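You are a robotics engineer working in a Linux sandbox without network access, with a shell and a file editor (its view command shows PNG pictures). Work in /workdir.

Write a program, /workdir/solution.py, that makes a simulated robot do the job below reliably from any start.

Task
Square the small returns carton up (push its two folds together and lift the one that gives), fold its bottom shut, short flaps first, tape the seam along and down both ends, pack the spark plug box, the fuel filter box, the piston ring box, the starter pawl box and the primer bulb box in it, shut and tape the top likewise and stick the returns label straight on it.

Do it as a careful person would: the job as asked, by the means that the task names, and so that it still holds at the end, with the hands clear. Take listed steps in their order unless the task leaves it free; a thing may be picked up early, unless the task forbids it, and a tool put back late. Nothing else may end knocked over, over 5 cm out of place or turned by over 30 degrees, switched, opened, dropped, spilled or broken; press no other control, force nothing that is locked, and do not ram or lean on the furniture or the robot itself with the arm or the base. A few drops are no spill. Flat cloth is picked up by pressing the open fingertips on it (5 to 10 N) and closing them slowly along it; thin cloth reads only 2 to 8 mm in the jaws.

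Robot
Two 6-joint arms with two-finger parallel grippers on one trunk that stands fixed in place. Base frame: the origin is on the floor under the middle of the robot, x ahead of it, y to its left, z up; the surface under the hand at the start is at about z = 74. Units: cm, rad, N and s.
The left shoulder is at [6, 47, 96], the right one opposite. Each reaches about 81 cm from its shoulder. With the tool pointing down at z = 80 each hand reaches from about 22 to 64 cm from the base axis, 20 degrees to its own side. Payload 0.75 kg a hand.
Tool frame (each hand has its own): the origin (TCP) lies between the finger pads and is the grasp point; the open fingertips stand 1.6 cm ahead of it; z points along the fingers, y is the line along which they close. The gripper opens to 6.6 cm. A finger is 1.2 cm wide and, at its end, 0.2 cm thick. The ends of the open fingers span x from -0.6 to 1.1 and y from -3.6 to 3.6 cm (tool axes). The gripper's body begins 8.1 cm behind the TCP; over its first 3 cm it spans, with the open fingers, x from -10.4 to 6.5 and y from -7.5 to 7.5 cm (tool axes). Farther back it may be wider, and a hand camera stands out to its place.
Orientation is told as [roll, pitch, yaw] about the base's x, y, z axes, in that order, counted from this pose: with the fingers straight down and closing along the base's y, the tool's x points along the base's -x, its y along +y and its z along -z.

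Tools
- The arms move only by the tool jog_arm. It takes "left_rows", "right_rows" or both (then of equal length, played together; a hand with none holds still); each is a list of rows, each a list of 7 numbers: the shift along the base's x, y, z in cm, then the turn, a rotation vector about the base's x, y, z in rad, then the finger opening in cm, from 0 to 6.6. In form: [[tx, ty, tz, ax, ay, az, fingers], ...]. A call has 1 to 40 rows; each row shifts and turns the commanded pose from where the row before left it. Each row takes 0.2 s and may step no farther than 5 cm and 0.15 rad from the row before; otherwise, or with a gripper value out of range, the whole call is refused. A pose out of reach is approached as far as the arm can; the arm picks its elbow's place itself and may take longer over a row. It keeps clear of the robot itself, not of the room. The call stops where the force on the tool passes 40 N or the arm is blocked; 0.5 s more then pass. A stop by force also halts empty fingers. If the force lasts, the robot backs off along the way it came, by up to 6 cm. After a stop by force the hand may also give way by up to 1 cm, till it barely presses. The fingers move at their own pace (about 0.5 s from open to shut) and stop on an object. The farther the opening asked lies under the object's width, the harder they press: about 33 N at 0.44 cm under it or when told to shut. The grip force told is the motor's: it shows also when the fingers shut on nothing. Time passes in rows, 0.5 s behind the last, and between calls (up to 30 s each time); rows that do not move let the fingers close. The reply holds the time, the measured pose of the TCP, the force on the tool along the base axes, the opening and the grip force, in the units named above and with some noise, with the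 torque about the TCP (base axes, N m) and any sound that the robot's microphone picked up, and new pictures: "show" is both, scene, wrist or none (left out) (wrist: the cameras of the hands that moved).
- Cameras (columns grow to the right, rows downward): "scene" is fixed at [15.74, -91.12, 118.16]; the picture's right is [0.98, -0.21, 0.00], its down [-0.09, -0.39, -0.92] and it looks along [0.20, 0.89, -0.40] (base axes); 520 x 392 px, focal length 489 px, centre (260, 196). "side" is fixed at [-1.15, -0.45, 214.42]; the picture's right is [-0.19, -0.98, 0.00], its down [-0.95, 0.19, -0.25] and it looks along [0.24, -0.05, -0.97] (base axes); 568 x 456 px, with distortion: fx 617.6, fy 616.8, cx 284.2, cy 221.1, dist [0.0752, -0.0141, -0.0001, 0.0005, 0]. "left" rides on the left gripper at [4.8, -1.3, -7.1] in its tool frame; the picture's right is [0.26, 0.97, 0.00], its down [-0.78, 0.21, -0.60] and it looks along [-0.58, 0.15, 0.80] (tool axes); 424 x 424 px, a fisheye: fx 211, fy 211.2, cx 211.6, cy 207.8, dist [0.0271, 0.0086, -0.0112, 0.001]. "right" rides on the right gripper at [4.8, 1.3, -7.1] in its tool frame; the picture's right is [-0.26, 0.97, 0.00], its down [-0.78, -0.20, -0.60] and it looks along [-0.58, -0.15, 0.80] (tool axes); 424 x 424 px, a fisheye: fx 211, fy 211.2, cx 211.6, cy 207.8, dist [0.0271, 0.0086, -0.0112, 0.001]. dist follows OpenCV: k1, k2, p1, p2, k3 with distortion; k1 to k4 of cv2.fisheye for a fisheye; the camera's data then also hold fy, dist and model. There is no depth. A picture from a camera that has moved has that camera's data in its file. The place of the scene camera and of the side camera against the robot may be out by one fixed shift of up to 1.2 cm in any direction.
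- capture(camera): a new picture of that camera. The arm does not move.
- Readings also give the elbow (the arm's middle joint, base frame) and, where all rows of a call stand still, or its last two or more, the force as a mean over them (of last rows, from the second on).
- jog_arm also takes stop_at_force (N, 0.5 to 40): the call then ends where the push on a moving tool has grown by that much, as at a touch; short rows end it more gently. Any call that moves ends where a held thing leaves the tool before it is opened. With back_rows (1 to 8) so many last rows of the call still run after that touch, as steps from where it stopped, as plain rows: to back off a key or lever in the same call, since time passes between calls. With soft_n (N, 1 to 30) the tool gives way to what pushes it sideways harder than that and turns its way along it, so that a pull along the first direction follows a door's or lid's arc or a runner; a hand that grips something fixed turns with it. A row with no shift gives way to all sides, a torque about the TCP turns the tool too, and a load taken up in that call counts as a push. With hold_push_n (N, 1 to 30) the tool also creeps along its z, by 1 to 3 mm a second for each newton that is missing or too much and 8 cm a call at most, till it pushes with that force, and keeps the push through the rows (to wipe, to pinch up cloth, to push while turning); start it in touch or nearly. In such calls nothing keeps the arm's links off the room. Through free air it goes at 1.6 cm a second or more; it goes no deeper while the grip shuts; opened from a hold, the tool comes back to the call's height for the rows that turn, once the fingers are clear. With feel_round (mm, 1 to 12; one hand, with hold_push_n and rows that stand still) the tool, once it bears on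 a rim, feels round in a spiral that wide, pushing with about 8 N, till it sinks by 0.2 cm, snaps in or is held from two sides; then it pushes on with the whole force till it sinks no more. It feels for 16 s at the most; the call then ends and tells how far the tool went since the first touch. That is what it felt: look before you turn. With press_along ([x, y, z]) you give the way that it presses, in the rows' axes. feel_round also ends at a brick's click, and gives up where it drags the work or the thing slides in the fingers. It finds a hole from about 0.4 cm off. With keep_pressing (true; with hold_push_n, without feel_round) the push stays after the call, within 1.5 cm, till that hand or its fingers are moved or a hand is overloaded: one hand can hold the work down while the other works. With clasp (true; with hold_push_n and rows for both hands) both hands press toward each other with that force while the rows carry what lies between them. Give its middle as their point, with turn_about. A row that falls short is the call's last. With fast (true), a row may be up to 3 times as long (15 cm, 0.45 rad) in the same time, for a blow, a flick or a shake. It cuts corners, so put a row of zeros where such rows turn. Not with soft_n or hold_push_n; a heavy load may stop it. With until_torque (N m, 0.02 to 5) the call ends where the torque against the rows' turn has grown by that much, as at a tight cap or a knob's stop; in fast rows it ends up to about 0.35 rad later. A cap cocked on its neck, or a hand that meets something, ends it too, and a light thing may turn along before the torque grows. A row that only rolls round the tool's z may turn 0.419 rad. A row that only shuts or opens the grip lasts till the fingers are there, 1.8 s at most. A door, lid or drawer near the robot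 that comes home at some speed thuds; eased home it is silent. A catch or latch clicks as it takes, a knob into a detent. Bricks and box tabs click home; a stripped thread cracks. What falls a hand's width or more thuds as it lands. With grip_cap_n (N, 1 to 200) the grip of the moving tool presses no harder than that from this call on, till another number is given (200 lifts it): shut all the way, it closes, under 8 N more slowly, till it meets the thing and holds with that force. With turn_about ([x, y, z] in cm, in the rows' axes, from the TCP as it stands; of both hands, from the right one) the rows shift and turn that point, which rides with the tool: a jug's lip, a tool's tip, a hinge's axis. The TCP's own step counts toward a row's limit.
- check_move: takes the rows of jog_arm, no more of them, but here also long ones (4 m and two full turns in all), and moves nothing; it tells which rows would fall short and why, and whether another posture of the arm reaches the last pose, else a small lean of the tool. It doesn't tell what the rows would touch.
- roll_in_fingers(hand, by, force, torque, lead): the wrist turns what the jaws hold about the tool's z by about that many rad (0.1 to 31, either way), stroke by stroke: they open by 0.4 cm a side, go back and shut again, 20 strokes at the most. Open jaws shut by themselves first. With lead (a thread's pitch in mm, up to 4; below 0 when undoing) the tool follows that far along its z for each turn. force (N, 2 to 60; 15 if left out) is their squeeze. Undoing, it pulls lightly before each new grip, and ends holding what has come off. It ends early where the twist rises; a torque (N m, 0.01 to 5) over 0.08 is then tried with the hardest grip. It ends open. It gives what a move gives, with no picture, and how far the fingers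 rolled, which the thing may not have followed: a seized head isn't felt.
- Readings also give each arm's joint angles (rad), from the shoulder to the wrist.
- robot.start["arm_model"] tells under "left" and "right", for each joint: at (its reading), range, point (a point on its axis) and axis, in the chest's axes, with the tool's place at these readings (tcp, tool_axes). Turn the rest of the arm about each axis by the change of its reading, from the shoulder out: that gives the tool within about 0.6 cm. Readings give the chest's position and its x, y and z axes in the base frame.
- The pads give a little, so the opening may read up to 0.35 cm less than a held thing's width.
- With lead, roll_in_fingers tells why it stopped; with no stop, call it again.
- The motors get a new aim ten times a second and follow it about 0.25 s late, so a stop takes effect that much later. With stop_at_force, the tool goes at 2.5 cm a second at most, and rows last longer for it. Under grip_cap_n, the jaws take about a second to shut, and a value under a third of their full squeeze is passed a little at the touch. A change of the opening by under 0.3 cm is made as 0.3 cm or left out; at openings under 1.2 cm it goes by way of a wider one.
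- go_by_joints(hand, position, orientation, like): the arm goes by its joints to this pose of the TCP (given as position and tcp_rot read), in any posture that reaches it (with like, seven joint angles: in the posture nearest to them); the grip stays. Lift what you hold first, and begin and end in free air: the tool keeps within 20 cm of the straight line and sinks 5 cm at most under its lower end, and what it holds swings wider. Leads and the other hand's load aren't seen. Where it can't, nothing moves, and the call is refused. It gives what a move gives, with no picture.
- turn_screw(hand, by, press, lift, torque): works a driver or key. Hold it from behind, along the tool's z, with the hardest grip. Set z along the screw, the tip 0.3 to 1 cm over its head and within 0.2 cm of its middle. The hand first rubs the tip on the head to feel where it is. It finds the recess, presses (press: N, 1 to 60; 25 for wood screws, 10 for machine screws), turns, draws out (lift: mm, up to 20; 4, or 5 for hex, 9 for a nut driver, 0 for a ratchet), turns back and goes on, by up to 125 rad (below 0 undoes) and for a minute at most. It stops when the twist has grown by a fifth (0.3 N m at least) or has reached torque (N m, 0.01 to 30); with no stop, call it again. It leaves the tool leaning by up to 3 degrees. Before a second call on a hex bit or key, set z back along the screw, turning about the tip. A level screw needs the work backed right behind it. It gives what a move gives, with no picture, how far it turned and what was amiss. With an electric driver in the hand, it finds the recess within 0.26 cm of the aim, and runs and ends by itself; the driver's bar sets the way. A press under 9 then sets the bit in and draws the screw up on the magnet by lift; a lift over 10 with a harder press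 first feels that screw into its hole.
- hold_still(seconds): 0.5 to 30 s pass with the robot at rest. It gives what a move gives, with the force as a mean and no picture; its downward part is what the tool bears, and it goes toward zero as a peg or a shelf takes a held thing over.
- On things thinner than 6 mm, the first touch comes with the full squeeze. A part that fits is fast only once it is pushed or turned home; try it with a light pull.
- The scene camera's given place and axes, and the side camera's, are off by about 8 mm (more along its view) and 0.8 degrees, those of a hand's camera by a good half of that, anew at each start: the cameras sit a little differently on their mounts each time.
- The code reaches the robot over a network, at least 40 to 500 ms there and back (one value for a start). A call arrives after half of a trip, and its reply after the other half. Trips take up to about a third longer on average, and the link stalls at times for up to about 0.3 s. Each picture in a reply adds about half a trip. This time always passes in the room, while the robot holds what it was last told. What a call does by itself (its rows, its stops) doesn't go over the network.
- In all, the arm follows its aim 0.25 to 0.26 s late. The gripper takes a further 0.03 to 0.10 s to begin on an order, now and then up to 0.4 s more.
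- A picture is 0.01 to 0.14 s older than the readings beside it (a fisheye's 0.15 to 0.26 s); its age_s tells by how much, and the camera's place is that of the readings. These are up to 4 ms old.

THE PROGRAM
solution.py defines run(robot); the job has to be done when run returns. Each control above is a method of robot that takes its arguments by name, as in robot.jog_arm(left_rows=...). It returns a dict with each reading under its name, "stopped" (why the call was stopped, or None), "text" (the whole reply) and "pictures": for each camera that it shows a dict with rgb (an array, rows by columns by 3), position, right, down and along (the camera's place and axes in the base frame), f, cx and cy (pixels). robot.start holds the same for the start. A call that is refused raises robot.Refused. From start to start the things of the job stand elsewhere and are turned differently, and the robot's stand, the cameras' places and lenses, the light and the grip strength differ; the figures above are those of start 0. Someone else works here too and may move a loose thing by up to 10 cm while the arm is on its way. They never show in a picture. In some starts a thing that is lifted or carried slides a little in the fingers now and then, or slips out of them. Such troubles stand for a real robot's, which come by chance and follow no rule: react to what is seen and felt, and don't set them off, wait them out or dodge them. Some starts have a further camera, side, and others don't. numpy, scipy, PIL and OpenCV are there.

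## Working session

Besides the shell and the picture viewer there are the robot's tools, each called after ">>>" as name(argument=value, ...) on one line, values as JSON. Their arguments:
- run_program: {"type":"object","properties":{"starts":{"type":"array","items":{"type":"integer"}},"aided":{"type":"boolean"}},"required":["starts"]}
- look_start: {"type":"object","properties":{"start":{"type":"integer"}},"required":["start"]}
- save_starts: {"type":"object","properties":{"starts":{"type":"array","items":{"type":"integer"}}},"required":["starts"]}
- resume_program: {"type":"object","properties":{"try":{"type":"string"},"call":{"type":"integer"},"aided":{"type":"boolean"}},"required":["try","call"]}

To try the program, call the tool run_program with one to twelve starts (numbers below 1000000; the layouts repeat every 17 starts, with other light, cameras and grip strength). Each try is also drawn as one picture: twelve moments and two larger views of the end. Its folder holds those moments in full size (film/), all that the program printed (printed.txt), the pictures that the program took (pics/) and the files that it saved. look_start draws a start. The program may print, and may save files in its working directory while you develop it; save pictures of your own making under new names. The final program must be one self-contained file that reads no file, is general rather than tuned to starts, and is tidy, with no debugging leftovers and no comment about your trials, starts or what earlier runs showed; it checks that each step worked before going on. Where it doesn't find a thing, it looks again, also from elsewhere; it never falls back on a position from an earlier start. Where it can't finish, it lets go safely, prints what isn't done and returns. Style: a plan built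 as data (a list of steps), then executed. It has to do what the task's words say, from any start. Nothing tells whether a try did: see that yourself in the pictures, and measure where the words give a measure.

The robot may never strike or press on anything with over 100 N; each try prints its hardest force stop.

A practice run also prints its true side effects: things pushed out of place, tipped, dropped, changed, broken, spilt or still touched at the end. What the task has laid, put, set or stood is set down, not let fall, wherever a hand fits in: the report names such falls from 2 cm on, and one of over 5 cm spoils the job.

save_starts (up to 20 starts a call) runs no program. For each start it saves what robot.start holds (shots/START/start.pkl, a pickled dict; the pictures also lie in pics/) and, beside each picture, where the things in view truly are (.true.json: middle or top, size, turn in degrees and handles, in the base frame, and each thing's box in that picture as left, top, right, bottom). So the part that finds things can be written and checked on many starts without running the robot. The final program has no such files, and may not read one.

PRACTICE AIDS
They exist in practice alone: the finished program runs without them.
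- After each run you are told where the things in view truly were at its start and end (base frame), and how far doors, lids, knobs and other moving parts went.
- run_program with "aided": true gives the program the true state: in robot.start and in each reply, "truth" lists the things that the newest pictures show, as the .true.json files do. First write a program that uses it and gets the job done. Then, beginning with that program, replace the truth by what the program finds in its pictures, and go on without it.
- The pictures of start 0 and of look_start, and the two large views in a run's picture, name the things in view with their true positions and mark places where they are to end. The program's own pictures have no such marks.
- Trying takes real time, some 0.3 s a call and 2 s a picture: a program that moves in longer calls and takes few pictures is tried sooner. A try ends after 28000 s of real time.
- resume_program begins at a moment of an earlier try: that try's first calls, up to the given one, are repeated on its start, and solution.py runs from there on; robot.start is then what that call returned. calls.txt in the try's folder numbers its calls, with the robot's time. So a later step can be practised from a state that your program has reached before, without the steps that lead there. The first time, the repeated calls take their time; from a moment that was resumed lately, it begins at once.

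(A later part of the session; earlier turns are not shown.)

```bash
cd /workdir; wc -l src/*; cat src/d3_eyes.py
```

```text
   159 src/a_geometry.py
   394 src/b_arms.py
    89 src/c_carton.py
   175 src/d1_camera.py
   300 src/d2_fit.py
   163 src/d3_eyes.py
  1015 src/e_steps.py
    83 src/f_plan.py
  2378 total
# ---------------------------------------------------------------- looking

# Poses from which both hands look at the mat: the way and lean of the fingers, their spin, their distance, and whether the wrist is bent back.
TOUR = ((35, 40, 0, 26, False), (110, 25, -60, 26, False), (95, 55, 30, 34, False),
        (95, 55, -150, 34, True), (35, 40, -120, 26, True), (35, 40, 90, 26, True))
# Poses from which the right hand looks over its side of the table: the place, and the way and lean of the fingers. The left hand mirrors them.
SURVEY = (((36, -35, 100), EY, 8), ((50, -33, 97), EX, 8))
WIDER_SURVEY = (((42, -18, 104), EX, 8), ((30, -42, 95), EX, 8), ((48, -44, 95), EY, 8))
FAR_SURVEY = (((44, -24, 104), EX, 18), ((50, -35, 106), EX, 8), ((41, -44, 103), EX, 12), ((62, -32, 106), EX, 35))
WORKSPACE = vec(14, -64), vec(96, 64)
TABLE_EDGE = 58  # how far the table reaches to the right of the mat's middle
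SEEN = 0.35  # the share of its edges by which a thing counts as seen


class Eyes:
    """Finds the things in the pictures of the hands' cameras, and keeps where they were last seen."""

    def __init__(self, hands):
        self.hands = hands
        self.mat = None
        self.places = {}

    def views(self, *hands):
        H = self.hands
        return [View(H[hand], H[HANDS[hand == 'left']], H.call('capture', camera=hand)['pictures'][hand]) for hand in hands or HANDS]

    def survey(self, poses, hands=HANDS):
        views = []
        for place, way, lean in poses:
            mirrors = {hand: vec(1, SIDE[hand], 1) for hand in hands}
            self.hands.swing(**{hand: (place * mirror, tool(leaning(way * mirror, lean), x=-EX), OPEN) for hand, mirror in mirrors.items()})
            views += self.views(*hands)
        return views

    def calibrate(self):
        """Looks at the mat from many poses to learn how the arms and cameras are off, and tells all that was seen."""
        views = []
        for middle in (vec(42, 0, MAT), vec(39, 3, MAT)):
            for way, lean, spin, distance, bent in TOUR:
                fingers = {hand: leaning(heading(SIDE[hand] * way), lean) for hand in HANDS}
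                self.hands.swing(bent=bent, **{hand: (middle - distance * z, rot(z, SIDE[hand] * spin) @ tool(z, x=-EZ), OPEN) for hand, z in fingers.items()})
                views += self.views()
            views += self.survey(SURVEY)
            flaws, mat, misfit = calibrate(views)
            if misfit < 0.3:
                break
        else:
            raise Failed('the mat is not seen well enough')
        self.mat = mat
        for hand in HANDS:
            self.hands[hand].adopt(flaws[hand])
        for view in views:
            view.other.calibrate(flaws[view.other.hand])
            view.mask()
        return views

    def solids(self, but=()):
        """The things on the table, as they were last seen."""
        solids = [solid for name, x in self.places.items() if name not in but for solid in KINDS[name].shape(x).values()]
        if 'label' in self.places and 'label' not in but:
            p, R = lying(self.places['label'], (TABLE + FEEDER_TOP) / 2)
            solids.append(Solid(p + 2.6 * R[:, 0], R, (12, 12, FEEDER_TOP - TABLE)))
        return solids

    def obstacles(self, but=()):
        """The table, the robot's own deck, the leaning board behind the mat, and the things."""
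        mat, lean = vec(38, 2, MAT) if self.mat is None else self.mat, rot(EY, 30)
        return [Solid(mat + vec(21, 0, -10.2 + 8 * (not self.places)), np.eye(3), (80, 200, 20)), Solid(vec(-13, 0, 63.3), np.eye(3), (60, 160, 40)),
                Solid(mat + vec(18, 2, 0) + 15 * lean[:, 2], lean, (0.5, 46, 30))] + self.solids(but)

    def spot(self, name, views, near=None):
        """Looks for a thing in these pictures, near a place or all over the table, and notes where it lies. Tells whether it is there."""
        low, high = WORKSPACE if near is None else (near[:2] - 16, near[:2] + 16)
        skip = self.solids(but=[name]) + [Solid(self.mat, np.eye(3), (31, 41, 1))] * (KINDS[name].colour is is_green)
        x, support = KINDS[name].find(views, low, high, skip)
        if support > SEEN:
            self.places[name] = x
        return support > SEEN

    def find(self, name, views=()):
        """Finds a thing in the pictures given, or else looks round for it."""
        if views and self.spot(name, views):
            return
        views = self.survey(SURVEY)
        if not self.spot(name, views) and not self.spot(name, views + self.survey(WIDER_SURVEY)):
            raise Failed('the %s is not to be seen' % name)

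    def still_there(self, name, *hands):
        """Looks at a thing again and notes where it is now. Tells whether it lay about where it was thought to."""
        views, old = self.views(*hands), self.places[name]
        x, support = KINDS[name].refit(views, old, 0.6)
        if support <= SEEN:  # a close picture may have a colour cast
            x, support = KINDS[name].refit(views, old, 0.6, is_anything)
        if support > SEEN:
            self.places[name] = x
        elif not self.spot(name, views, old):
            self.find(name)
            return False
        new = self.places[name]
        return norm((new - old)[:2]) < 1.5 and abs(wrap(new[2] - old[2])) < 12

    def redness(self, hand, *patches):
        """How red, against green, each of these patches of points is in a hand's picture."""
        view, = self.views(hand)
        return [np.median(shades(sample(view.tone, view.project(points)))[1]) for points in patches]

    def carton(self, c, flaps):
        """Finds the standing carton and the angles of these flaps: where it is thought to be, then round that place, then from elsewhere."""
        views = self.views()
        for reach, poses, enough in ((0, (), 0.3), (8, (), 0.27), (12, SURVEY[:1], 0.22)):
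            views += self.survey(poses)
            found, support = find_carton(views, c, flaps, reach)
            if support > enough:
                return found
        raise Failed('the carton is not to be seen standing on the mat')

    def rather(self, other, c):
        """Whether the carton looks more like this other one than as it is thought to be."""
        views = self.views()
        return refit_carton(views, other)[1] > refit_carton(views, c)[1] + 0.04

    def held_gun(self, held, around):
        """How the gun lies in the right hand."""
        for _ in range(2):
            found, support = find_held_gun(self.views(), self.hands['right'].pose, held, around)
            if support > 0.22:
                return found
        raise Failed('the tape gun is not to be seen in the hand')

    def held_label(self, way):
        """How far the label in the left hand is shifted to the left and turned."""
        aside, turn, support = find_held_label(self.views('right'), self.hands['left'].pose[0], way)
        if support < SEEN:
            raise Failed('the label is not to be seen in the hand')
        return aside, turn

    def feeder_empty(self, x):
        """Whether the feeder's dark top shows where the white label lay."""
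        (view,), (p, R) = self.views('left'), lying(x, FEEDER_TOP)
        light, top = shades(view.tone)[0], np.array([p + R @ vec(along, aside, 0) for along in range(-1, 6) for aside in range(-3, 4)])
        return np.percentile(sample(light, view.project(top)), 40) < np.percentile(light, 95) - 0.3

    def label(self, x, height):
        """The label's place and turn, if it lies flat near x at this height."""
        model = lambda x: {'label': Solid(*lying(x, height), (*LABEL, 0.02))}
        x, support, _ = best_fit(self.views(), model, [x + turn * EZ for turn in (0, -12, 12)], (1, 1, 6), is_white, SEEN)
        return x if support > SEEN else None

    def packed(self, hand, c, name):
        """Whether a box is seen at its place on the carton's floor."""
        model = lambda x: {**c.panels(), name: Solid(*lying(x, FLOOR + BOXES[name][2] / 2), BOXES[name])}
        colour = lambda tone: np.maximum(KINDS[name].colour(tone), 1 - is_card(tone))
        return fit(self.views(hand), model, self.places[name], (0.6, 0.6, 7), colour, [name])[1] > 0.2

    @staticmethod
    def taped(views, c, end):
        """Which spots of the seam are taped, from its middle toward an end (-1 or 1) and down the wall there."""
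        way = end * c.seam
        spots = [(c.top + s * way, way, EZ) for s in (np.arange(6) + 0.5) * LONG / 12]
        spots += [(c.top + (LONG / 2 + BOARD) * way - h * EZ, EZ, way) for h in (1.1, 2.8, 4.2)]
        return [max(tape_contrast(view, *spot) for view in views) > 0.07 for spot in spots]
```

```bash
cd /workdir; cat src/d2_fit.py
```

```text
# ---------------------------------------------------------------- fitting shapes to pictures

ROUNDS = 1, 0.35, 0.12  # a fit searches over these shares of its spread, one after the other


def seen_marks(view, parts, watched):
    """The marks on the watched parts' edges that this picture shows: a function from the parts to their points, and their directions."""
    marks = {k: parts[k].marks(view.p, 5 * norm(parts[k].p - view.p) / view.focal[0]) for k in watched}
    points = lambda parts: np.vstack([parts[k].p + local * parts[k].half @ parts[k].R.T for k, (local, _) in marks.items()])
    owner = np.repeat(np.arange(len(marks)), [len(local) for local, _ in marks.values()])
    at = points(parts)
    seen = sample(view.clear, view.project(at)) > 0.9
    for k, part in parts.items():
        seen &= ~part.hides(view.p, at) | np.array([other == k for other in marks])[owner]
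    along = np.vstack([way @ parts[k].R.T for k, (_, way) in marks.items()])
    return lambda parts: points(parts)[seen], along[seen], np.array([parts[k].p for k in marks])[owner[seen]]


def edges_across(view, pixels, normals, reach, colour):
    """For lines across the marks, from outside to inside in half pixels: how clearly an edge of a thing of this colour lies at each place."""
    at = pixels[:, None] + np.arange(-reach, reach + 0.1, 0.5)[:, None] * normals[:, None]
    along = normals[:, None, ::-1] * vec(-1, 1)
    sx, sy = (sum(sample(slope, at + t * along) for t in (-1.5, 0, 1.5)) / 3 for slope in view.slopes)
    nx, ny = normals.T[..., None, None].astype(np.float32)
    across, aside, tone = sx * nx + sy * ny, sy * nx - sx * ny, sample(view.tone, at)
    steep = np.linalg.norm(across, axis=-1)
    peak = (steep >= np.roll(steep, 1, 1)) & (steep > np.roll(steep, -1, 1))
    contrast = np.maximum(0, steep - 2 * np.linalg.norm(aside, axis=-1)) / np.exp(tone).mean(-1)
    found = peak * contrast / (contrast + 0.04) * (0.3 + 0.7 * np.roll(colour(tone), -5, 1)) * sample(view.clear, at)
    found[:, :2] = found[:, -5:] = 0
    return found


def fit(views, model, x, spread, colour, watched=None, rounds=ROUNDS):
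    """The values near x at which the edges of model(x), a dict of solids, lie best on edges in the pictures.
    Tells them, the share of the marks that find an edge, and how many marks there are."""
    rng, x, spread = np.random.default_rng(0), np.array(x, float), np.array(spread, float)
    for share in rounds:
        parts, nudged = model(x), [model(x + 0.01 * share * spread * d) for d in np.eye(len(x))]
        lines = []
        for view in views:
            points, along, middles = seen_marks(view, parts, watched or list(parts))
            pixels, normals = view.normals(points(parts), along)
            normals *= np.where(((view.project(middles) - pixels) * normals).sum(1) < 0, -1, 1)[:, None]
            lines.append((view, pixels, normals, np.column_stack([((view.project(points(other)) - pixels) * normals).sum(1) * 100 for other in nudged])))
        J = np.vstack([line[3] for line in lines])
        if len(J) < 8:
            return x, 0.0, len(J)
        travel = np.percentile(np.linalg.norm(J, axis=1), 85)
        reach, width = int(min(2.2 * travel, 34)) + 6, np.clip(travel / 6, 0.9, 2.5)
        found = np.vstack([edges_across(*line[:3], reach, colour) for line in lines if len(line[1])])
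        table = np.max([np.roll(found, k, 1) * math.exp(-0.5 * (k / 2 / width) ** 2) for k in range(-int(5 * width), int(5 * width) + 1)], axis=0)
        table[:, [0, -1]] = 0
        support = lambda tries: table[np.arange(len(J)), np.clip(np.rint(2 * (tries @ J.T + reach)).astype(int), 0, 4 * reach)].mean(1)
        tries = rng.normal(size=(12 * 4 ** min(len(x), 4), len(x)))
        for blur in (0.3, 0.2, 0.12, 0.07, 0.04, 0.02):
            best = tries[np.argsort(0.004 * (tries ** 2).sum(1) - support(tries))[:10]]
            tries = np.vstack([best, np.repeat(best, 5 * len(x), axis=0) + blur * rng.normal(size=(50 * len(x), len(x)))])
        x = x + best[0] * share * spread
    return x, float(support(best[:1])[0]), len(J)


def search(views, colour, shape, height, low, high, turns, count=4, skip=()):
    """The likeliest places and turns, between two corners of the table, of a patch of this colour whose shape is that of these solids."""
    cell = 0.4
    grid = np.stack(np.meshgrid(np.arange(low[0], high[0], cell), np.arange(low[1], high[1], cell), [height], indexing='ij'), -1)[:, :, 0]
    weights = [sample(view.clear, view.project(grid)) / ((grid - view.p) ** 2).sum(-1) ** 2 for view in views]
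    plan = sum(w * colour(sample(view.tone, view.project(grid))) for view, w in zip(views, weights)) / (sum(weights) + 1e-12)
    for solid in skip:
        plan *= solid.distance(grid * vec(1, 1, 0) + solid.p[2] * EZ) > 1
    steps = cell * np.arange(-1, 1.001, 1 / int((max(np.abs(solid.corners()).max() for solid in shape) + 4) / cell))
    steps = steps / (steps[1] - steps[0]) * cell
    stencil = np.stack(np.meshgrid(steps, steps, [0], indexing='ij'), -1)[:, :, 0]
    scores = []
    for turn in turns:
        away = np.min([solid.distance(stencil @ rot(EZ, turn) + solid.p[2] * EZ) for solid in shape], axis=0)
        inside, round_it = away < 0, (away > 0.6) & (away < 2.5)
        scores.append(cv2.filter2D(plan, -1, inside / inside.sum() - 1.3 * round_it / round_it.sum(), borderType=cv2.BORDER_CONSTANT))
    scores, places = np.array(scores), []
    for _ in range(count):
        k, i, j = np.unravel_index(scores.argmax(), scores.shape)
        places.append((vec(*grid[i, j, :2], turns[k]), scores[k, i, j]))
        scores[:, np.linalg.norm(grid - grid[i, j], axis=-1) < 4] = -1
    return places


def best_fit(views, model, starts, spread, colour, enough, watched=None, rounds=ROUNDS):
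    """Fits from one start after the other, till enough of the marks find an edge."""
    best = None, -1, 0
    for x in starts:
        best = max(best, fit(views, model, x, spread, colour, watched, rounds), key=lambda result: result[1])
        if best[1] > enough:
            break
    return best


# ---------------------------------------------------------------- what the things look like

def is_white(tone):
    light, red, yellow = shades(tone)
    return ramp(red + yellow, 0.24, 0.14) * ramp(red + yellow, -0.2, -0.1) * ramp(light, 4.6, 5.0)


def is_card(tone):
    _, red, yellow = shades(tone)
    return ramp(yellow, 0.2, 0.28) * ramp(red, 0.05, 0.13)


def is_red(tone):
    _, red, yellow = shades(tone)
    return ramp(red - yellow, 0.15, 0.4)


def is_green(tone):
    _, red, yellow = shades(tone)
    return ramp(yellow - red, 0.15, 0.35) * ramp(red, 0.05, -0.05)


def is_blue(tone):
    return ramp(shades(tone)[2], -0.03, -0.15)


def is_yellow(tone):
    _, red, yellow = shades(tone)
    return ramp(yellow - red, 0.2, 0.4) * ramp(red, 0, 0.08)


def is_gun(tone):
    return np.maximum(is_red(tone), is_card(tone))


def is_anything(tone):
    return np.ones(tone.shape[:-1])


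def flat_carton(x):
    n = heading(x[2] + 90)
    return Carton(vec(x[0], x[1], MAT + 0.61), np.column_stack([n, EZ, np.cross(n, EZ)]), 2)


def placed(c, x):
    """The carton moved on the table to x: its middle, its turn and, where given, the angle between its walls."""
    moved = copy.copy(c)
    moved.p, moved.R, moved.angle = vec(x[0], x[1], c.p[2]), rot(EZ, x[2]) @ c.R, x[3] if len(x) > 3 else c.angle
    return moved


def folded(c, flap, angle):
    moved = copy.copy(c)
    moved.flaps = {**c.flaps, flap: angle}
    return moved


def gun_parts(p, G):
    return {'handle': Solid(p + G @ HANDLE, G, (12.75, 2.0, 3.1)), 'roll': Drum(p + G @ ROLL, G, (2 * ROLL_RADIUS, 2 * ROLL_RADIUS, 4.77)),
            'hub': Drum(p + G @ (ROLL + 2.41 * EZ), G, (7.58, 7.58, 0.2)), 'roller': Drum(p + G @ ROLLER, G, (2.34, 2.34, 5.0))}


def lying(x, height):
    return vec(x[0], x[1], height), rot(EZ, x[2])


def fallen(x):
    """The gun's pose for x: its roll's place, its turn, its roll's height, how far its nose points up and how far it is rolled about its length."""
    G = rot(EZ, x[2]) @ rot(EY, -x[4]) @ rot(EX, x[5])
    return vec(x[0], x[1], x[3]) - G @ ROLL, G


def at_rest(place, roll):
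    """That x for a gun that rests on the table at a place, rolled so far: flat, overturned or on an edge."""
    height, pitch = (np.interp(roll, (0, 90, 180, 270), values, period=360) for values in ((3.05, 5.9, 2.6, 5.42), (0, 6.8, 0, 20.6)))
    return vec(*place[:3], TABLE + height, pitch, roll)


class Kind:
    """How a thing looks as it lies at x (its place and turn): its solids, its colour, its top's height and the turns that it may have."""

    def __init__(self, shape, colour, height, turns, printed=False):
        self.shape, self.colour, self.height, self.turns = shape, colour, height, turns
        self.rim = (lambda tone: np.maximum(colour(tone), 0.7 * is_white(tone))) if printed else colour

    def refit(self, views, x, doubt=1.0, colour=None):
        spread = vec(0.6, 0.6, min(9, 40 / max(solid.half.max() for solid in self.shape(x).values())))
        return fit(views, self.shape, x, spread * doubt, colour or self.rim)[:2]

    def find(self, views, low, high, skip):
        """Searches the table between two corners: the thing's place and turn, and the share of its edges that are seen."""
        solids = list(self.shape(np.zeros(3)).values())
        fits = [(*self.refit(views, vec(*x[:2], turn)), score) for x, score in search(views, self.colour, solids, self.height, low, high, self.turns, skip=skip)
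                for turn in (x[2], *(turn for turn in self.turns if turn % 30 == 0)) if score > 0.1]
        return max(fits, key=lambda result: result[1] + result[2] / 2, default=(None, 0))[:2]


def box_kind(size, colour):
    return Kind(lambda x: {'box': Solid(*lying(x, TABLE + size[2] / 2), size)}, colour, TABLE + size[2] - 0.3, range(0, 180, 15), True)


class FallenGun:
    """How the gun looks in any pose on the table. It is searched for by its red handle."""

    colour = staticmethod(is_red)

    @staticmethod
    def shape(x):
        p, G = fallen(x)
        return {**gun_parts(p, G), 'plate': Blade(p + G @ vec(5.05, -1.45, -2.75), G, (17.9, 7.7, 0.3))}

    def fit(self, views, x, doubt=1.0, colour=None):
        return fit(views, self.shape, x, doubt * vec(0.8, 0.8, 4, 0.5, 4, 8), colour or is_gun, ['handle', 'roll', 'hub', 'roller'], (1, 0.5, 0.25, 0.1))

    def refit(self, *arguments):
        return self.fit(*arguments)[:2]

    def find(self, views, low, high, skip):
        fits, handle_down = [], [at_rest((0, 0, 0), roll) for roll in range(0, 360, 30)]
        handle_up = [[vec(0, 0, 0, TABLE + ROLL_RADIUS, pitch, 270)] for pitch in (4, -11, -26, -41, -54)]
        for rests in (handle_down, *handle_up):
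            bar, height = Solid(np.zeros(3), np.eye(3), (12 * cosd(rests[0][4]), 2.6, 3)), self.shape(rests[0])['handle'].p[2]
            for (*middle, turn), score in search(views, is_red, [bar], height, low, high, range(0, 180, 6), 3, skip):
                for more, rest in itertools.product((0, -15, 15, 180, 165, 195), rests if score > 0.25 else ()):
                    x = rest + (0, 0, turn + more, 0, 0, 0)
                    x[:2] = middle + (fallen(x)[1] @ (ROLL - HANDLE))[:2]
                    fits.append(self.fit(views, x))
        explained = lambda result: (result[1] - 0.15) * result[2]
        fits = [self.fit(views, x, 0.7) for x, _, _ in sorted(fits, key=explained)[-4:]]
        return max(fits, key=explained, default=(None, 0))[:2]


KINDS = {'flat carton': Kind(lambda x: {key: solid for key, solid in flat_carton(x).panels().items() if {key, key[0]} & {'back', 'left'}},
                             is_card, MAT + 1, range(-50, 51, 5)),
         'tape gun': Kind(lambda x: gun_parts(*lying(x, TABLE + GUN_HALF)), is_gun, TABLE + 4.5, range(-60, 81, 10)),
         'fallen gun': FallenGun(),
         'label': Kind(lambda x: {'label': Solid(*lying(x, FEEDER_TOP), (*LABEL, 0.02))}, is_white, FEEDER_TOP, range(-70, 71, 10)),
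         **{name: box_kind(size, colour) for (name, size), colour in zip(BOXES.items(), (is_yellow, is_green, is_red, is_blue, is_white))}}


def refit_carton(views, c, loose=2):
    x, support, _ = fit(views, lambda x: placed(c, x).panels(), vec(*c.p[:2], 0, c.angle), (1.2, 1.2, 7, loose), is_card, rounds=(0.15,))
    return placed(c, x), support


def find_carton(views, c, flaps, reach=0):
    """The standing carton within some cm of where it is thought to be, with the angles of these flaps, and the share of its edges that are seen."""
    loose = 8 if max(c.flaps.values()) < 45 else 2
    steady = [key for key in c.panels() if key not in flaps]
    shifts = sorted(itertools.product(range(-reach, reach + 1, 4), repeat=2), key=norm)
    changes = (0, 0), (-16, 0), (16, 0), (0, -2 * loose), (0, 2 * loose), (-35, 0), (35, 0)
    starts = [vec(*c.p[:2], 0, c.angle) + (*shift, *change) for change in changes for shift in shifts]
    x = best_fit(views, lambda x: placed(c, x).panels(), starts, (1.2, 1.2, 7, loose), is_card, 0.35, steady)[0]
    c = placed(c, x)
    for flap in flaps:
        angles = [c.flaps[flap] + d for d in range(-96, 13, 12) if -45 < c.flaps[flap] + d] + [0]
        tries = [fit(views, lambda x: folded(c, flap, x[0]).panels(), [angle], [5], is_card, [flap], (1, 0.3)) for angle in angles]
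        angle = max(tries, key=lambda result: (result[1] - 0.15) * result[2] - 0.1 * abs(result[0][0] - c.flaps[flap]))[0][0]
        c = folded(c, flap, angle)
    return refit_carton(views, c, loose)


def find_held_gun(views, pose, held, around):
    """How the gun lies in the hand at this pose, near how it is thought to, and the share of its edges that are seen."""
    def in_hand(x):
        turn = turned(np.radians(x[3:]))
        return x[:3] + turn @ held[0], turn @ held[1]

    def model(x):
        roller, G = in_hand(x)
        G = pose[1] @ G
        return {**gun_parts(pose[0] + pose[1] @ roller - G @ ROLLER, G), **around}

    def pivoted(turn, slide):
        return vec(*((rot(EY, turn) - np.eye(3)) @ held[0] + slide), 0, turn, 0)

    slides = 0 * EX, 1.3 * EZ, 1.3 * EX, 2.6 * EZ, -1.3 * EX, 2.6 * EX
    starts = [pivoted(turn, slide) for turns in ((0, 6, -6), (12, -12, 20, -20)) for slide in slides for turn in turns]
    x, support, _ = best_fit(views, model, starts, (0.4, 0.12, 0.35, 1.5, 3, 1.2), is_gun, 0.33, list(gun_parts(*held)), (1, 0.5, 0.25, 0.1))
    return in_hand(x), support


def find_held_label(views, tips, way):
    """For the label that hangs from these fingertips toward a level way: its shift to the left, its turn, and the share of its edges that are seen."""
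    def model(x):
        aside, turn, onward, rise, droop = x
        level = rot(EZ, azimuth(way) + turn)
        axes = level @ rot(EY, droop)
        return {'label': Solid(tips + aside * np.cross(EZ, way) + level @ vec(onward, 0, rise) + 3.5 * axes[:, 0], axes, (7, LABEL[1], 0.02))}

    starts = [(0, turn, 3, -0.5, 29) for turn in (0, -12, 12, -24, 24)]
    x, support, _ = best_fit(views, model, starts, (0.6, 5, 0.5, 0.4, 4), is_white, 0.55, rounds=(1, 0.5, 0.25, 0.12))
    return x[0], x[1], support


def tape_contrast(view, point, along, out):
    """How much the middle of a face of the carton differs in shade from the card on both sides of it, as it does under tape."""
    pixels = view.project(point + vec(-0.9, 0.9, -1.5, 1.5, -3.5, 3.5, -4, 4)[:, None, None] * np.cross(out, along) + vec(-0.4, 0, 0.4)[:, None] * along)
    if unit(view.p - point) @ out < 0.2 or sample(view.clear, pixels).min() < 0.9:
        return 0.0
    middle, sides = np.median(np.stack(shades(sample(view.tone, pixels)), -1).reshape(2, -1, 3), axis=1)
    return norm((middle - sides) * vec(0.5, 1.5, 1))
```

```bash
cd /workdir; cat src/b_arms.py; cat src/f_plan.py
```

```text
# ---------------------------------------------------------------- arms

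HANDS = ('left', 'right')
SIDE = {'left': -1, 'right': 1}
OPEN = 6.6
UPPER, BEND, FORE, WRIST = math.hypot(30, 6), math.atan2(6, 30), 30.0, 20.0
LOW = vec(-3.05, -1.80, 0.06, -3.05, -1.82, -3.05)
HIGH = vec(3.05, 1.21, 3.08, 3.05, 2.18, 3.05)
FRICTION = np.radians([0.16, 0.48, 0.11, 0.17, 0.25, 0.14])  # how far each joint trails its aim
LOADED = np.radians([0, 0.082, 0.082, 0, 0, 0])  # and how much farther for each N m on it
SAG = np.radians([0, 0.188, 0.094, 0.5, 0.4, 0.9])  # how far each N m bends it
BIAS = vec(0.018, 0.02, 0.025, 0.03, 0.03, 0.03)  # the most, in rad, that each may be left off besides
STRAIGHT = 0.13  # rad: a wrist bent by less counts as straight
TIP = vec(0.3, 0, 1.6)  # the point between the fingertips, from the TCP: every pose below is that of this point
DOWN = np.diag([-1.0, 1.0, -1.0])
EMPTY = 0.0, np.zeros(3)
# How far an arm's build is likely to be off: its joints' zeros, its camera's turn and place, its foot's tilt and place, its links' lengths.
FLAWS = np.r_[np.radians([1.2, 0.5, 0.5, 4, 4, 4]), np.radians([0.4] * 3), [0.5] * 3, np.radians([0.3] * 2), 0.5, 0.3, 0.3, 0.15, 0.15]


def about_z(a):
    c, s = math.cos(a), math.sin(a)
    return np.array([[c, -s, 0], [s, c, 0], [0, 0, 1.0]])


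def about_y(a):
    c, s = math.cos(a), math.sin(a)
    return np.array([[c, 0, s], [0, 1.0, 0], [-s, 0, c]])


def shoulder(hand):
    return vec(6, -47 * SIDE[hand], 96)


def hand_for(place):
    return 'left' if place[1] > 0 else 'right'


def links(hand, q):
    """Elbow, wrist and tool axes at these joint angles."""
    s = SIDE[hand]
    waist = about_z(s * q[0])
    elbow = shoulder(hand) + UPPER * (waist @ about_y(q[1] + BEND))[:, 2]
    fore = waist @ about_y(q[1] + q[2])
    return elbow, elbow + FORE * fore[:, 2], fore @ about_z(s * q[3]) @ about_y(q[4]) @ about_z(s * q[5])


def forward(hand, q):
    _, wrist, R = links(hand, q)
    return wrist + R @ (TIP + WRIST * EZ), R


def inverse(hand, p, R, near=None, bent=False):
    """Joint angles for a pose, and the margin to the nearest limit (below zero: out of reach).
    The wrist is bent forward, or back if so asked, or whichever is nearer to the angles given."""
    s = SIDE[hand]
    w = p - R @ (TIP + WRIST * EZ) - shoulder(hand)
    spare = (UPPER + FORE - 0.6 - norm(w)) / 10
    d = min(max(norm(w), 5), UPPER + FORE - 0.3)
    waist = math.atan2(w[1], w[0])
    lean = math.atan2(math.hypot(w[0], w[1]), w[2])
    upper = lean - math.acos((UPPER ** 2 + d * d - FORE ** 2) / (2 * UPPER * d)) - BEND
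    fore = lean + math.acos((FORE ** 2 + d * d - UPPER ** 2) / (2 * FORE * d))
    M = (about_z(waist) @ about_y(fore)).T @ R
    pitch = math.acos(np.clip(M[2, 2], -1, 1))
    roll, spin = s * math.atan2(M[1, 2], M[0, 2]), s * math.atan2(M[2, 1], -M[2, 0])
    q = vec(s * waist, upper, fore - upper, roll, pitch, spin)
    flipped = vec(*q[:3], wrap(roll + math.pi, math.tau), -pitch, wrap(spin + math.pi, math.tau))
    if bent or near is not None and np.abs(flipped - near).sum() < np.abs(q - near).sum():
        q = flipped
    return q, min(spare, (q - LOW).min(), (HIGH - q).min())


def within_reach(hand, p, R):
    """The pose, with the tool leaned away from its shoulder as far as the arm's length asks."""
    for _ in range(20):
        w = p - R @ (TIP + WRIST * EZ) - shoulder(hand)
        if norm(w) < 58.5:
            break
        R = turned(unit(np.cross(R[:, 2], w)) * (norm(w) - 58.45) / 22) @ R
    return p, R


def weight_moments(hand, q, load):
    """What the arm's own weight and its load (kg, and where in the hand) do to each joint, in N m."""
    s, top = SIDE[hand], shoulder(hand)
    elbow, wrist, R = links(hand, q)
    level = about_z(s * q[0])[:, 1]
    fore = (wrist - elbow) / FORE
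    axes = (s * EZ, level, level, s * fore, rot(fore, s * math.degrees(q[3])) @ level, s * R[:, 2])
    masses = ((0.8, (top + elbow) / 2, 2), (0.85, (elbow + wrist) / 2, 3), (0.9, wrist + R @ vec(-1.5, 0, 9), 6),
              (load[0], wrist + R @ (TIP + WRIST * EZ + load[1]), 6))
    return vec(*(sum(np.cross(at - pivot, -0.098 * mass * EZ) @ axis for mass, at, last in masses if j < last)
                 for j, (pivot, axis) in enumerate(zip((top, top, elbow, elbow, wrist, wrist), axes))))


def hand_points(opening):
    """Points on the outside of a hand, in tool axes from the point between its fingertips."""
    points = []
    for back in (0, 0.7, 1.5, 2.5, 3.5, 4.5, 5.5, 7.3, 9.2):
        half, thick = min(0.6 + 0.37 * back, 3.2), min(0.2 + 0.39 * back, 2.3)
        points += [(x * half, s * (opening / 2 + y * thick), -back) for x in (-1, 0, 1) for y in (0, 1) for s in (-1, 1)]
    points += [(x * (3.0 - 0.12 * abs(y)) - 0.3, y, z) for x in (-1, 0, 1) for y in np.linspace(-7.7, 7.7, 9) for z in (-9.4, -12.5)]
    points += [(x, y, z) for x, z in ((4, -8.6), (5.4, -8.1), (6.3, -9.3), (5.2, -10.6)) for y in (-2.2, 0, 2.2)]
    points += [(x, y, z) for x, z in ((-5.5, -13), (-7, -12), (-8.6, -11.2), (-10.2, -11.6), (-11.2, -13.8), (-7.5, -16)) for y in (-2.3, 0, 2.3)]
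    points += [(x, y, z) for x in (-3, 2.6) for y in (-2.8, 2.8) for z in (-15, -18, -21.6, -24)]
    return np.array(points, float)


def arm_solids(hand, q, opening):
    elbow, wrist, R = links(hand, q)
    parts = (((0, 0, -1.5), (3, opening + 2, 3)), ((0, 0, -6), (6, opening + 4.6, 6.4)), ((-0.3, 0, -10.9), (6, 15.4, 3.3)),
             ((4.6, 0, -9.4), (3.6, 4.6, 2.8)), ((-8, 0, -13.6), (6.4, 4.6, 4.8)), ((-0.3, 0, -18.5), (6, 6, 12)))
    solids = [Solid(wrist + R @ (TIP + WRIST * EZ + middle), R, size) for middle, size in parts]
    level = about_z(SIDE[hand] * q[0])[:, 1]
    return solids + [Solid((a + b) / 2, tool(b - a, y=level), (7, 7, norm(b - a) + 4)) for a, b in ((shoulder(hand), elbow), (elbow, wrist))]


def clearance(hand, qs, outline, solids):
    """For each set of joint angles, the least distance from the hand's outline and the forearm to the solids."""
    points = []
    for q in qs:
        elbow, wrist, R = links(hand, q)
        points.append(np.vstack([wrist + (outline + TIP + WRIST * EZ) @ R.T, np.linspace(elbow, wrist, 6)]))
    radius = np.r_[np.zeros(len(outline)), np.full(6, 3.5)]
    return np.min([(solid.distance(np.array(points)) - radius).min(1) for solid in solids], axis=0)


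class Arm:
    """One arm: its flaws, what it was last told, and where it truly is."""

    def __init__(self, hand, reply):
        self.hand = hand
        self.calibrate(np.zeros(len(FLAWS)))
        self.bias = np.zeros(6)
        self.lead = np.zeros(6)
        self.load = EMPTY
        self.cargo = np.zeros((0, 3))
        self.adrift = False
        self.grip = OPEN
        self.read(reply)
        self.rest()
        self.sent = forward(hand, self.joints - SAG * weight_moments(hand, self.joints, EMPTY))

    def read(self, reply):
        hand = self.hand
        R = Rotation.from_euler('xyz', reply[hand + '_tcp_rot']).as_matrix() @ DOWN
        self.told = np.array(reply[hand + '_position'], float) + R @ TIP, R
        self.joints = np.delete(np.array(reply[hand + '_joint angles'], float), 2)
        self.force = np.array(reply[hand + '_contact_force'], float)
        self.opening = reply[hand + '_opening']

    def calibrate(self, flaws):
        self.offset, self.mount, tilt, self.foot, self.longer = np.split(flaws, (6, 12, 14, 17))
        self.tilt = turned((*tilt, 0))

    def adopt(self, flaws):
        """Goes on from where it is with newly learnt flaws."""
        sent = self.sent
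        self.calibrate(flaws)
        self.rest()
        self.sent = sent

    def pose_at(self, q):
        """The hand's true pose at these true joint angles."""
        top, (elbow, wrist, R) = shoulder(self.hand), links(self.hand, q)
        reach = (elbow - top) * (1 + self.longer[0] / UPPER) + (wrist - elbow) * (1 + self.longer[1] / FORE) + R @ (TIP + WRIST * EZ)
        return top + self.foot + self.tilt @ reach, self.tilt @ R

    def joints_for(self, p, R, near=None, bent=False):
        q = inverse(self.hand, p, R, near, bent)[0]
        return inverse(self.hand, p + forward(self.hand, q)[0] - self.pose_at(q)[0], self.tilt.T @ R, near, bent)

    @property
    def pose(self):
        (p, R), (a, A), (b, B) = self.told, forward(self.hand, self.joints), self.pose_at(self.joints + self.offset)
        return p + b - a, B @ A.T @ R

    @property
    def error(self):
        return self.pose[0] - self.aim[0]

    def rest(self):
        """Take the arm's aim to be where it is, as the robot does after a stop."""
        self.sent, self.aim, self.q = self.told, self.pose, self.joints + self.offset
        self.driven = self.q - self.bias

    def learn(self):
        """In free air, what is left between the aim and the hand is allowed for from now on."""
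        if norm(self.error) > 1.8:
            raise Stopped('the %s hand is held up by something' % self.hand)
        self.bias = np.clip(self.bias + self.joints + self.offset - self.q, -BIAS, BIAS)

    def ease(self, q):
        """How far, in rad, these true joint angles keep from the joints' limits and from a straight wrist."""
        readings = q - self.offset
        return min((readings - LOW).min(), (HIGH - readings).min(), abs(readings[4]) - 0.2)

    def command(self, q):
        """The joint angles to ask for in order to get these true ones, with friction and sag allowed for."""
        self.aim, self.q = self.pose_at(q), q
        driven, moments = q - self.bias, weight_moments(self.hand, q, self.load)
        band = 0.92 * (FRICTION + LOADED * np.abs(moments))
        self.lead, self.driven = np.clip(self.lead + 12 * (driven - self.driven), -band, band), driven
        return np.clip(driven - self.offset + self.lead - SAG * moments, LOW, HIGH)

    def row_to(self, q, grip):
        """The row that takes the hand to these true joint angles, and whether it gets there."""
        self.grip = grip
        p, R = forward(self.hand, self.command(q))
        tcp = self.sent[0] - self.sent[1] @ TIP
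        shift, turn = p - R @ TIP - tcp, rotvec(R @ self.sent[1].T)
        share = min(1, 4.9 / (norm(shift) + 1e-9), 0.148 / (norm(turn) + 1e-9))
        R = turned(turn * share) @ self.sent[1]
        self.sent = tcp + shift * share + R @ TIP, R
        return [round(float(v), 5) for v in (*shift * share, *turn * share, grip)], share == 1


class Hands:
    """Moves both arms along true poses."""

    def __init__(self, robot, obstacles):
        self.robot, self.obstacles = robot, obstacles
        self.arms = {hand: Arm(hand, robot.start) for hand in HANDS}
        self.sounds = []

    def __getitem__(self, hand):
        return self.arms[hand]

    def call(self, name, **arguments):
        try:
            reply = getattr(self.robot, name)(**arguments)
        except self.robot.Refused as refusal:
            raise Failed(str(refusal))
        if 'left_tcp_rot' in reply:
            for arm in self.arms.values():
                arm.read(reply)
        self.sounds += [word for line in re.findall('heard: (.*)', reply['text']) for word in re.findall('[a-z]+', line)]
        return reply

    def heard(self, sound):
        """How often this sound has been heard since it was last asked for."""
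        heard, self.sounds = self.sounds.count(sound), [other for other in self.sounds if other != sound]
        return heard

    def play(self, tracks, wait=0):
        """Runs tracks: for each hand a list of joint angles, each with an opening."""
        rows, before = [], {hand: self[hand].q for hand in tracks}
        for k in range(max(map(len, tracks.values()))):
            goal = {hand: track[min(k, len(track) - 1)] for hand, track in tracks.items()}
            n = max(self.rows_between(hand, before[hand], q, 4.4, 0.13) for hand, (q, _) in goal.items())
            rows += [{hand: (before[hand] + (q - before[hand]) * (i + 1) / n, grip) for hand, (q, grip) in goal.items()} for i in range(n)]
            before = {hand: q for hand, (q, _) in goal.items()}
        rows += rows[-1:] * wait
        while rows:
            straight = lambda row: [hand for hand, (q, _) in row.items() if abs(q[4] - self[hand].offset[4]) < STRAIGHT]
            # With a straight wrist a pose does not tell its joints apart, so that stretch is done by the joints.
            beyond = next((k for k, row in enumerate(rows) if not straight(row)), len(rows) - 1)
            if straight(rows[0]) and all([self.by_joints(hand, q) for hand, (q, _) in rows[beyond].items()]):
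                rows = rows[beyond:]
            part = {hand + '_rows': [] for hand in tracks}
            for _ in range(40):
                steps = {hand: self[hand].row_to(*rows[0][hand]) for hand in tracks}
                for hand, (row, _) in steps.items():
                    part[hand + '_rows'].append(row)
                if all(there for _, there in steps.values()):
                    rows.pop(0)
                if not rows or straight(rows[0]):
                    break
            reply = self.call('jog_arm', show='none', **part)
            astray = [hand for hand in tracks if np.abs(self[hand].joints + self[hand].offset - self[hand].q).max() > 0.5]
            if reply['stopped'] or astray or 'out of reach' in reply['text']:
                for hand, arm in self.arms.items():
                    if not self.by_joints(hand, arm.joints + arm.offset if hand in tracks else arm.q):
                        arm.rest()
                        arm.adrift = True
                raise Stopped(reply['stopped'] or 'the arm fell short')

    def by_joints(self, hand, q):
        """The robot's own move by its joints, which also settles what the arm was last told. Tells whether the robot took it."""
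        arm = copy.copy(self[hand])
        joints = arm.command(q)
        p, R = forward(hand, joints)
        try:
            self.call('go_by_joints', hand=hand, position=(p - R @ TIP).tolist(), like=np.insert(joints, 2, 0).tolist(),
                      orientation=Rotation.from_matrix(R @ DOWN).as_euler('xyz').tolist())
        except Failed:
            return False
        self[hand].command(q)
        self[hand].sent, self[hand].adrift = (p, R), False
        return True

    @staticmethod
    def rows_between(hand, a, b, step, turn):
        poses = [forward(hand, a + (b - a) * t) for t in np.linspace(0, 1, 5)]
        longest = max(max(norm(u[0] - v[0]) / step, norm(rotvec(u[1] @ v[1].T)) / turn) for u, v in zip(poses, poses[1:]))
        return max(1, math.ceil(max(4 * longest, np.abs(b - a).max() / 0.25) - 1e-6))

    def move(self, step=3.0, turn=0.11, wait=0, **paths):
        """Straight lines through the waypoints (position, axes, opening) of each hand; what is left out stays."""
        paths = {hand: path if isinstance(path, list) else [path] for hand, path in paths.items()}
        at = {hand: (*self[hand].aim, self[hand].grip) for hand in paths}
        q = {hand: self[hand].q for hand in paths}
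        tracks = {hand: [] for hand in paths}
        for k in range(max(map(len, paths.values()))):
            to = {}
            for hand, path in paths.items():
                point = (*path[min(k, len(path) - 1)], None, None, None)
                to[hand] = tuple(old if new is None else new for old, new in zip(at[hand], point))
            n = max(1, *(math.ceil(max(norm(to[h][0] - at[h][0]) / step, norm(rotvec(to[h][1] @ at[h][1].T)) / turn) - 1e-6) for h in paths))
            for hand in paths:
                for i in range(n):
                    q[hand] = self.solve(hand, between(at[hand], to[hand], (i + 1) / n), q[hand])
                    tracks[hand].append((q[hand], to[hand][2]))
            at = to
        self.play(tracks, wait)

    def follow(self, poses, **options):
        """Both hands through a list of waypoints, each of which names the hands."""
        self.move(**{hand: [pose[hand] for pose in poses] for hand in poses[0]}, **options)

    def shift(self, step=3.0, **shifts):
        self.move(step=step, **{hand: (self[hand].aim[0] + shift,) for hand, shift in shifts.items()})

    def solve(self, hand, pose, near):
        q, margin = self[hand].joints_for(*pose, near)
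        if margin < -0.15 or np.abs(q - near).max() > 2.0:
            raise Failed('the %s hand cannot get there' % hand)
        return q

    def room(self, route, grips, solids):
        """By how much a route of joint angles keeps more than its due distance from the solids and from the other arm."""
        samples = {hand: [self[hand].q] for hand in HANDS}
        for a, b in zip(route, route[1:]):
            n = max(self.rows_between(hand, a[hand], b[hand], 3, 0.2) for hand in a)
            for hand in HANDS:
                samples[hand] += list(np.linspace(a[hand], b[hand], n + 1)[1:]) if hand in a else [self[hand].q] * n
        spare = 9
        for hand, other in (HANDS, HANDS[::-1]):
            if hand in grips:
                qs, outline = samples[hand], np.vstack([hand_points(grips[hand])[::2], self[hand].cargo])
                gaps = np.minimum(clearance(hand, qs, outline, solids), [
                    clearance(hand, [q], outline, arm_solids(other, o, grips.get(other, self[other].grip)))[0] for q, o in zip(qs, samples[other])])
                steps = np.arange(len(qs))
                due = np.minimum(3, np.minimum(gaps[0] + 0.3 * steps, gaps[-1] + 0.3 * steps[::-1]))
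                strain = max(weight_moments(hand, q, self[hand].load)[1] for q in qs[1:-1] or qs)
                spare = min(spare, (gaps - due).min(), 12.5 - strain)
        return spare

    def swing(self, bent=False, **goals):
        """A move through free air, evenly in all joints, by a detour where something is in the way."""
        grips = {hand: goal[2] if len(goal) > 2 else self[hand].grip for hand, goal in goals.items()}
        start, end = {hand: self[hand].q for hand in goals}, {hand: self[hand].joints_for(*goal[:2], bent=bent)[0] for hand, goal in goals.items()}
        solids, rng = self.obstacles(), np.random.default_rng(0)

        def raised(qs, up):
            poses = {hand: forward(hand, q) for hand, q in qs.items()}
            return {hand: np.clip(inverse(hand, *within_reach(hand, p + up * EZ, R), qs[hand])[0], LOW + 0.1, HIGH - 0.1) for hand, (p, R) in poses.items()}

        def routes():
            yield start, end
            for up in (5, 10, 16):
                yield start, raised(start, up), raised(end, up), end
            for k in range(60):
                a, b = raised(start, rng.uniform(0, 12)), raised(end, rng.uniform(0, 12))
                via = {hand: (a[hand] + b[hand]) / 2 + rng.normal(vec(-0.5, -0.5, -0.3, 0, 0, 0)) * (0.15 + k / 150) for hand in goals}
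                yield start, a, {hand: np.clip(q, LOW + 0.1, HIGH - 0.1) for hand, q in via.items()}, b, end

        best = -99, None
        for route in routes():
            best = max(best, (self.room(route, grips, solids), route), key=lambda pair: pair[0])
            if best[0] > -0.5:
                break
        if best[0] < -2.5:
            raise Failed('there is no way for the %s hand' % ' and '.join(goals))
        self.play({hand: [(qs[hand], grips[hand]) for qs in best[1][1:]] for hand in goals}, 1)
        for hand in goals:
            if self[hand].adrift:
                self.by_joints(hand, self[hand].q)
            self[hand].learn()

    def settle(self, tolerance=0.15, **goals):
        """A move that ends in free air, with what the soft joints leave over taken out."""
        hands = [hand for hand in HANDS if hand in goals]
        self.move(wait=1, **goals)
        for _ in range(3):
            hands = [hand for hand in hands if norm(self[hand].error) > tolerance]
            if not hands:
                break
            for hand in hands:
                self[hand].learn()
            self.move(wait=1, **{hand: () for hand in hands})


# ---------------------------------------------------------------- the plan

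# Each step: what it does, how often it may be tried, its function and that function's arguments.
PLAN = [
    ('find the things', 2, get_ready),
    ('push the flat carton open', 3, push_folds),
    ('stand it bottom up', 1, stand_up),
    ('square it up', 3, square_up),
    ('fold the short bottom flaps', 3, fold_short_flaps),
    ('turn it for the taping', 3, turn_carton, SEAM),
    ('fold the long bottom flaps', 3, fold_long_flaps),
    ('tape the bottom seam', 5, tape_seam),
    ('turn the carton over', 3, turn_over),
    ('turn it for the packing', 3, turn_carton, SEAM),
    ('spread the long top flaps', 3, spread_flaps),
    *(('pack the ' + name, 5, pack_box, name) for name in SLOTS),
    ('fold the short top flaps', 3, fold_short_flaps),
    ('fold the long top flaps', 3, fold_long_flaps),
    ('tape the top seam', 5, tape_seam),
    ('turn it for the label', 3, turn_carton, SEAM),
    ('peel the label off', 4, take_label),
    ('lay the label on the top', 2, lay_label),
    ('press the label down', 1, press_label),
]


def stand_back(job):
    """After a mishap: draws both hands back, puts down the gun or a box that one of them holds, and parks them."""
    H = job.hands
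    if job.taken and (job.taken.name == 'fallen gun' or not job.holds()):
        job.release(job.taken.width + 1.3, job.taken.place if job.taken.name == 'label' else None)
    for hand in HANDS:
        H[hand].bias = np.zeros(6)
    H.move(step=1.5, **{hand: within_reach(hand, H[hand].aim[0] - 3 * H[hand].aim[1][:, 2] + 5 * EZ, H[hand].aim[1]) for hand in HANDS})
    if job.taken and job.taken.name == 'tape gun':
        job.park('left')
        return_gun(job)
    elif job.taken and job.taken.name in BOXES:
        set_box_down(job, np.zeros(3))
    job.park(*('right',) if job.taken else HANDS)


def let_go(job):
    """Leaves the work with both hands empty and clear of it."""
    for _ in range(3):
        try:
            stand_back(job)
            if job.taken:
                at, R = job.taken.pose
                job.hands.swing(left=(at + 8 * EZ, R), bent=True)
                job.hands.move(left=(at + 2 * EZ,), step=1.0)
                job.release(2.5, job.taken.place)
                stand_back(job)
            return
        except Exception as trouble:
            print('While letting go: %s.' % trouble)


def execute(job, what, tries, step, *arguments):
    """Does a step, and after a mishap stands back, looks and does it again. Tells whether it is done."""
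    for attempt in range(tries):
        try:
            if attempt:
                stand_back(job)
                if job.carton and not job.taken:
                    job.look()
            step(job, *arguments)
            return True
        except Exception as trouble:
            print('Trying to %s: %s.' % (what, trouble))
    return False


def run(robot):
    job = Job(robot)
    for k, step in enumerate(PLAN):
        if not execute(job, *step):
            let_go(job)
            print('Not done: %s.' % '; '.join(what for what, *_ in PLAN[k:]))
            return
    print('The carton is packed, taped and labelled.')
```

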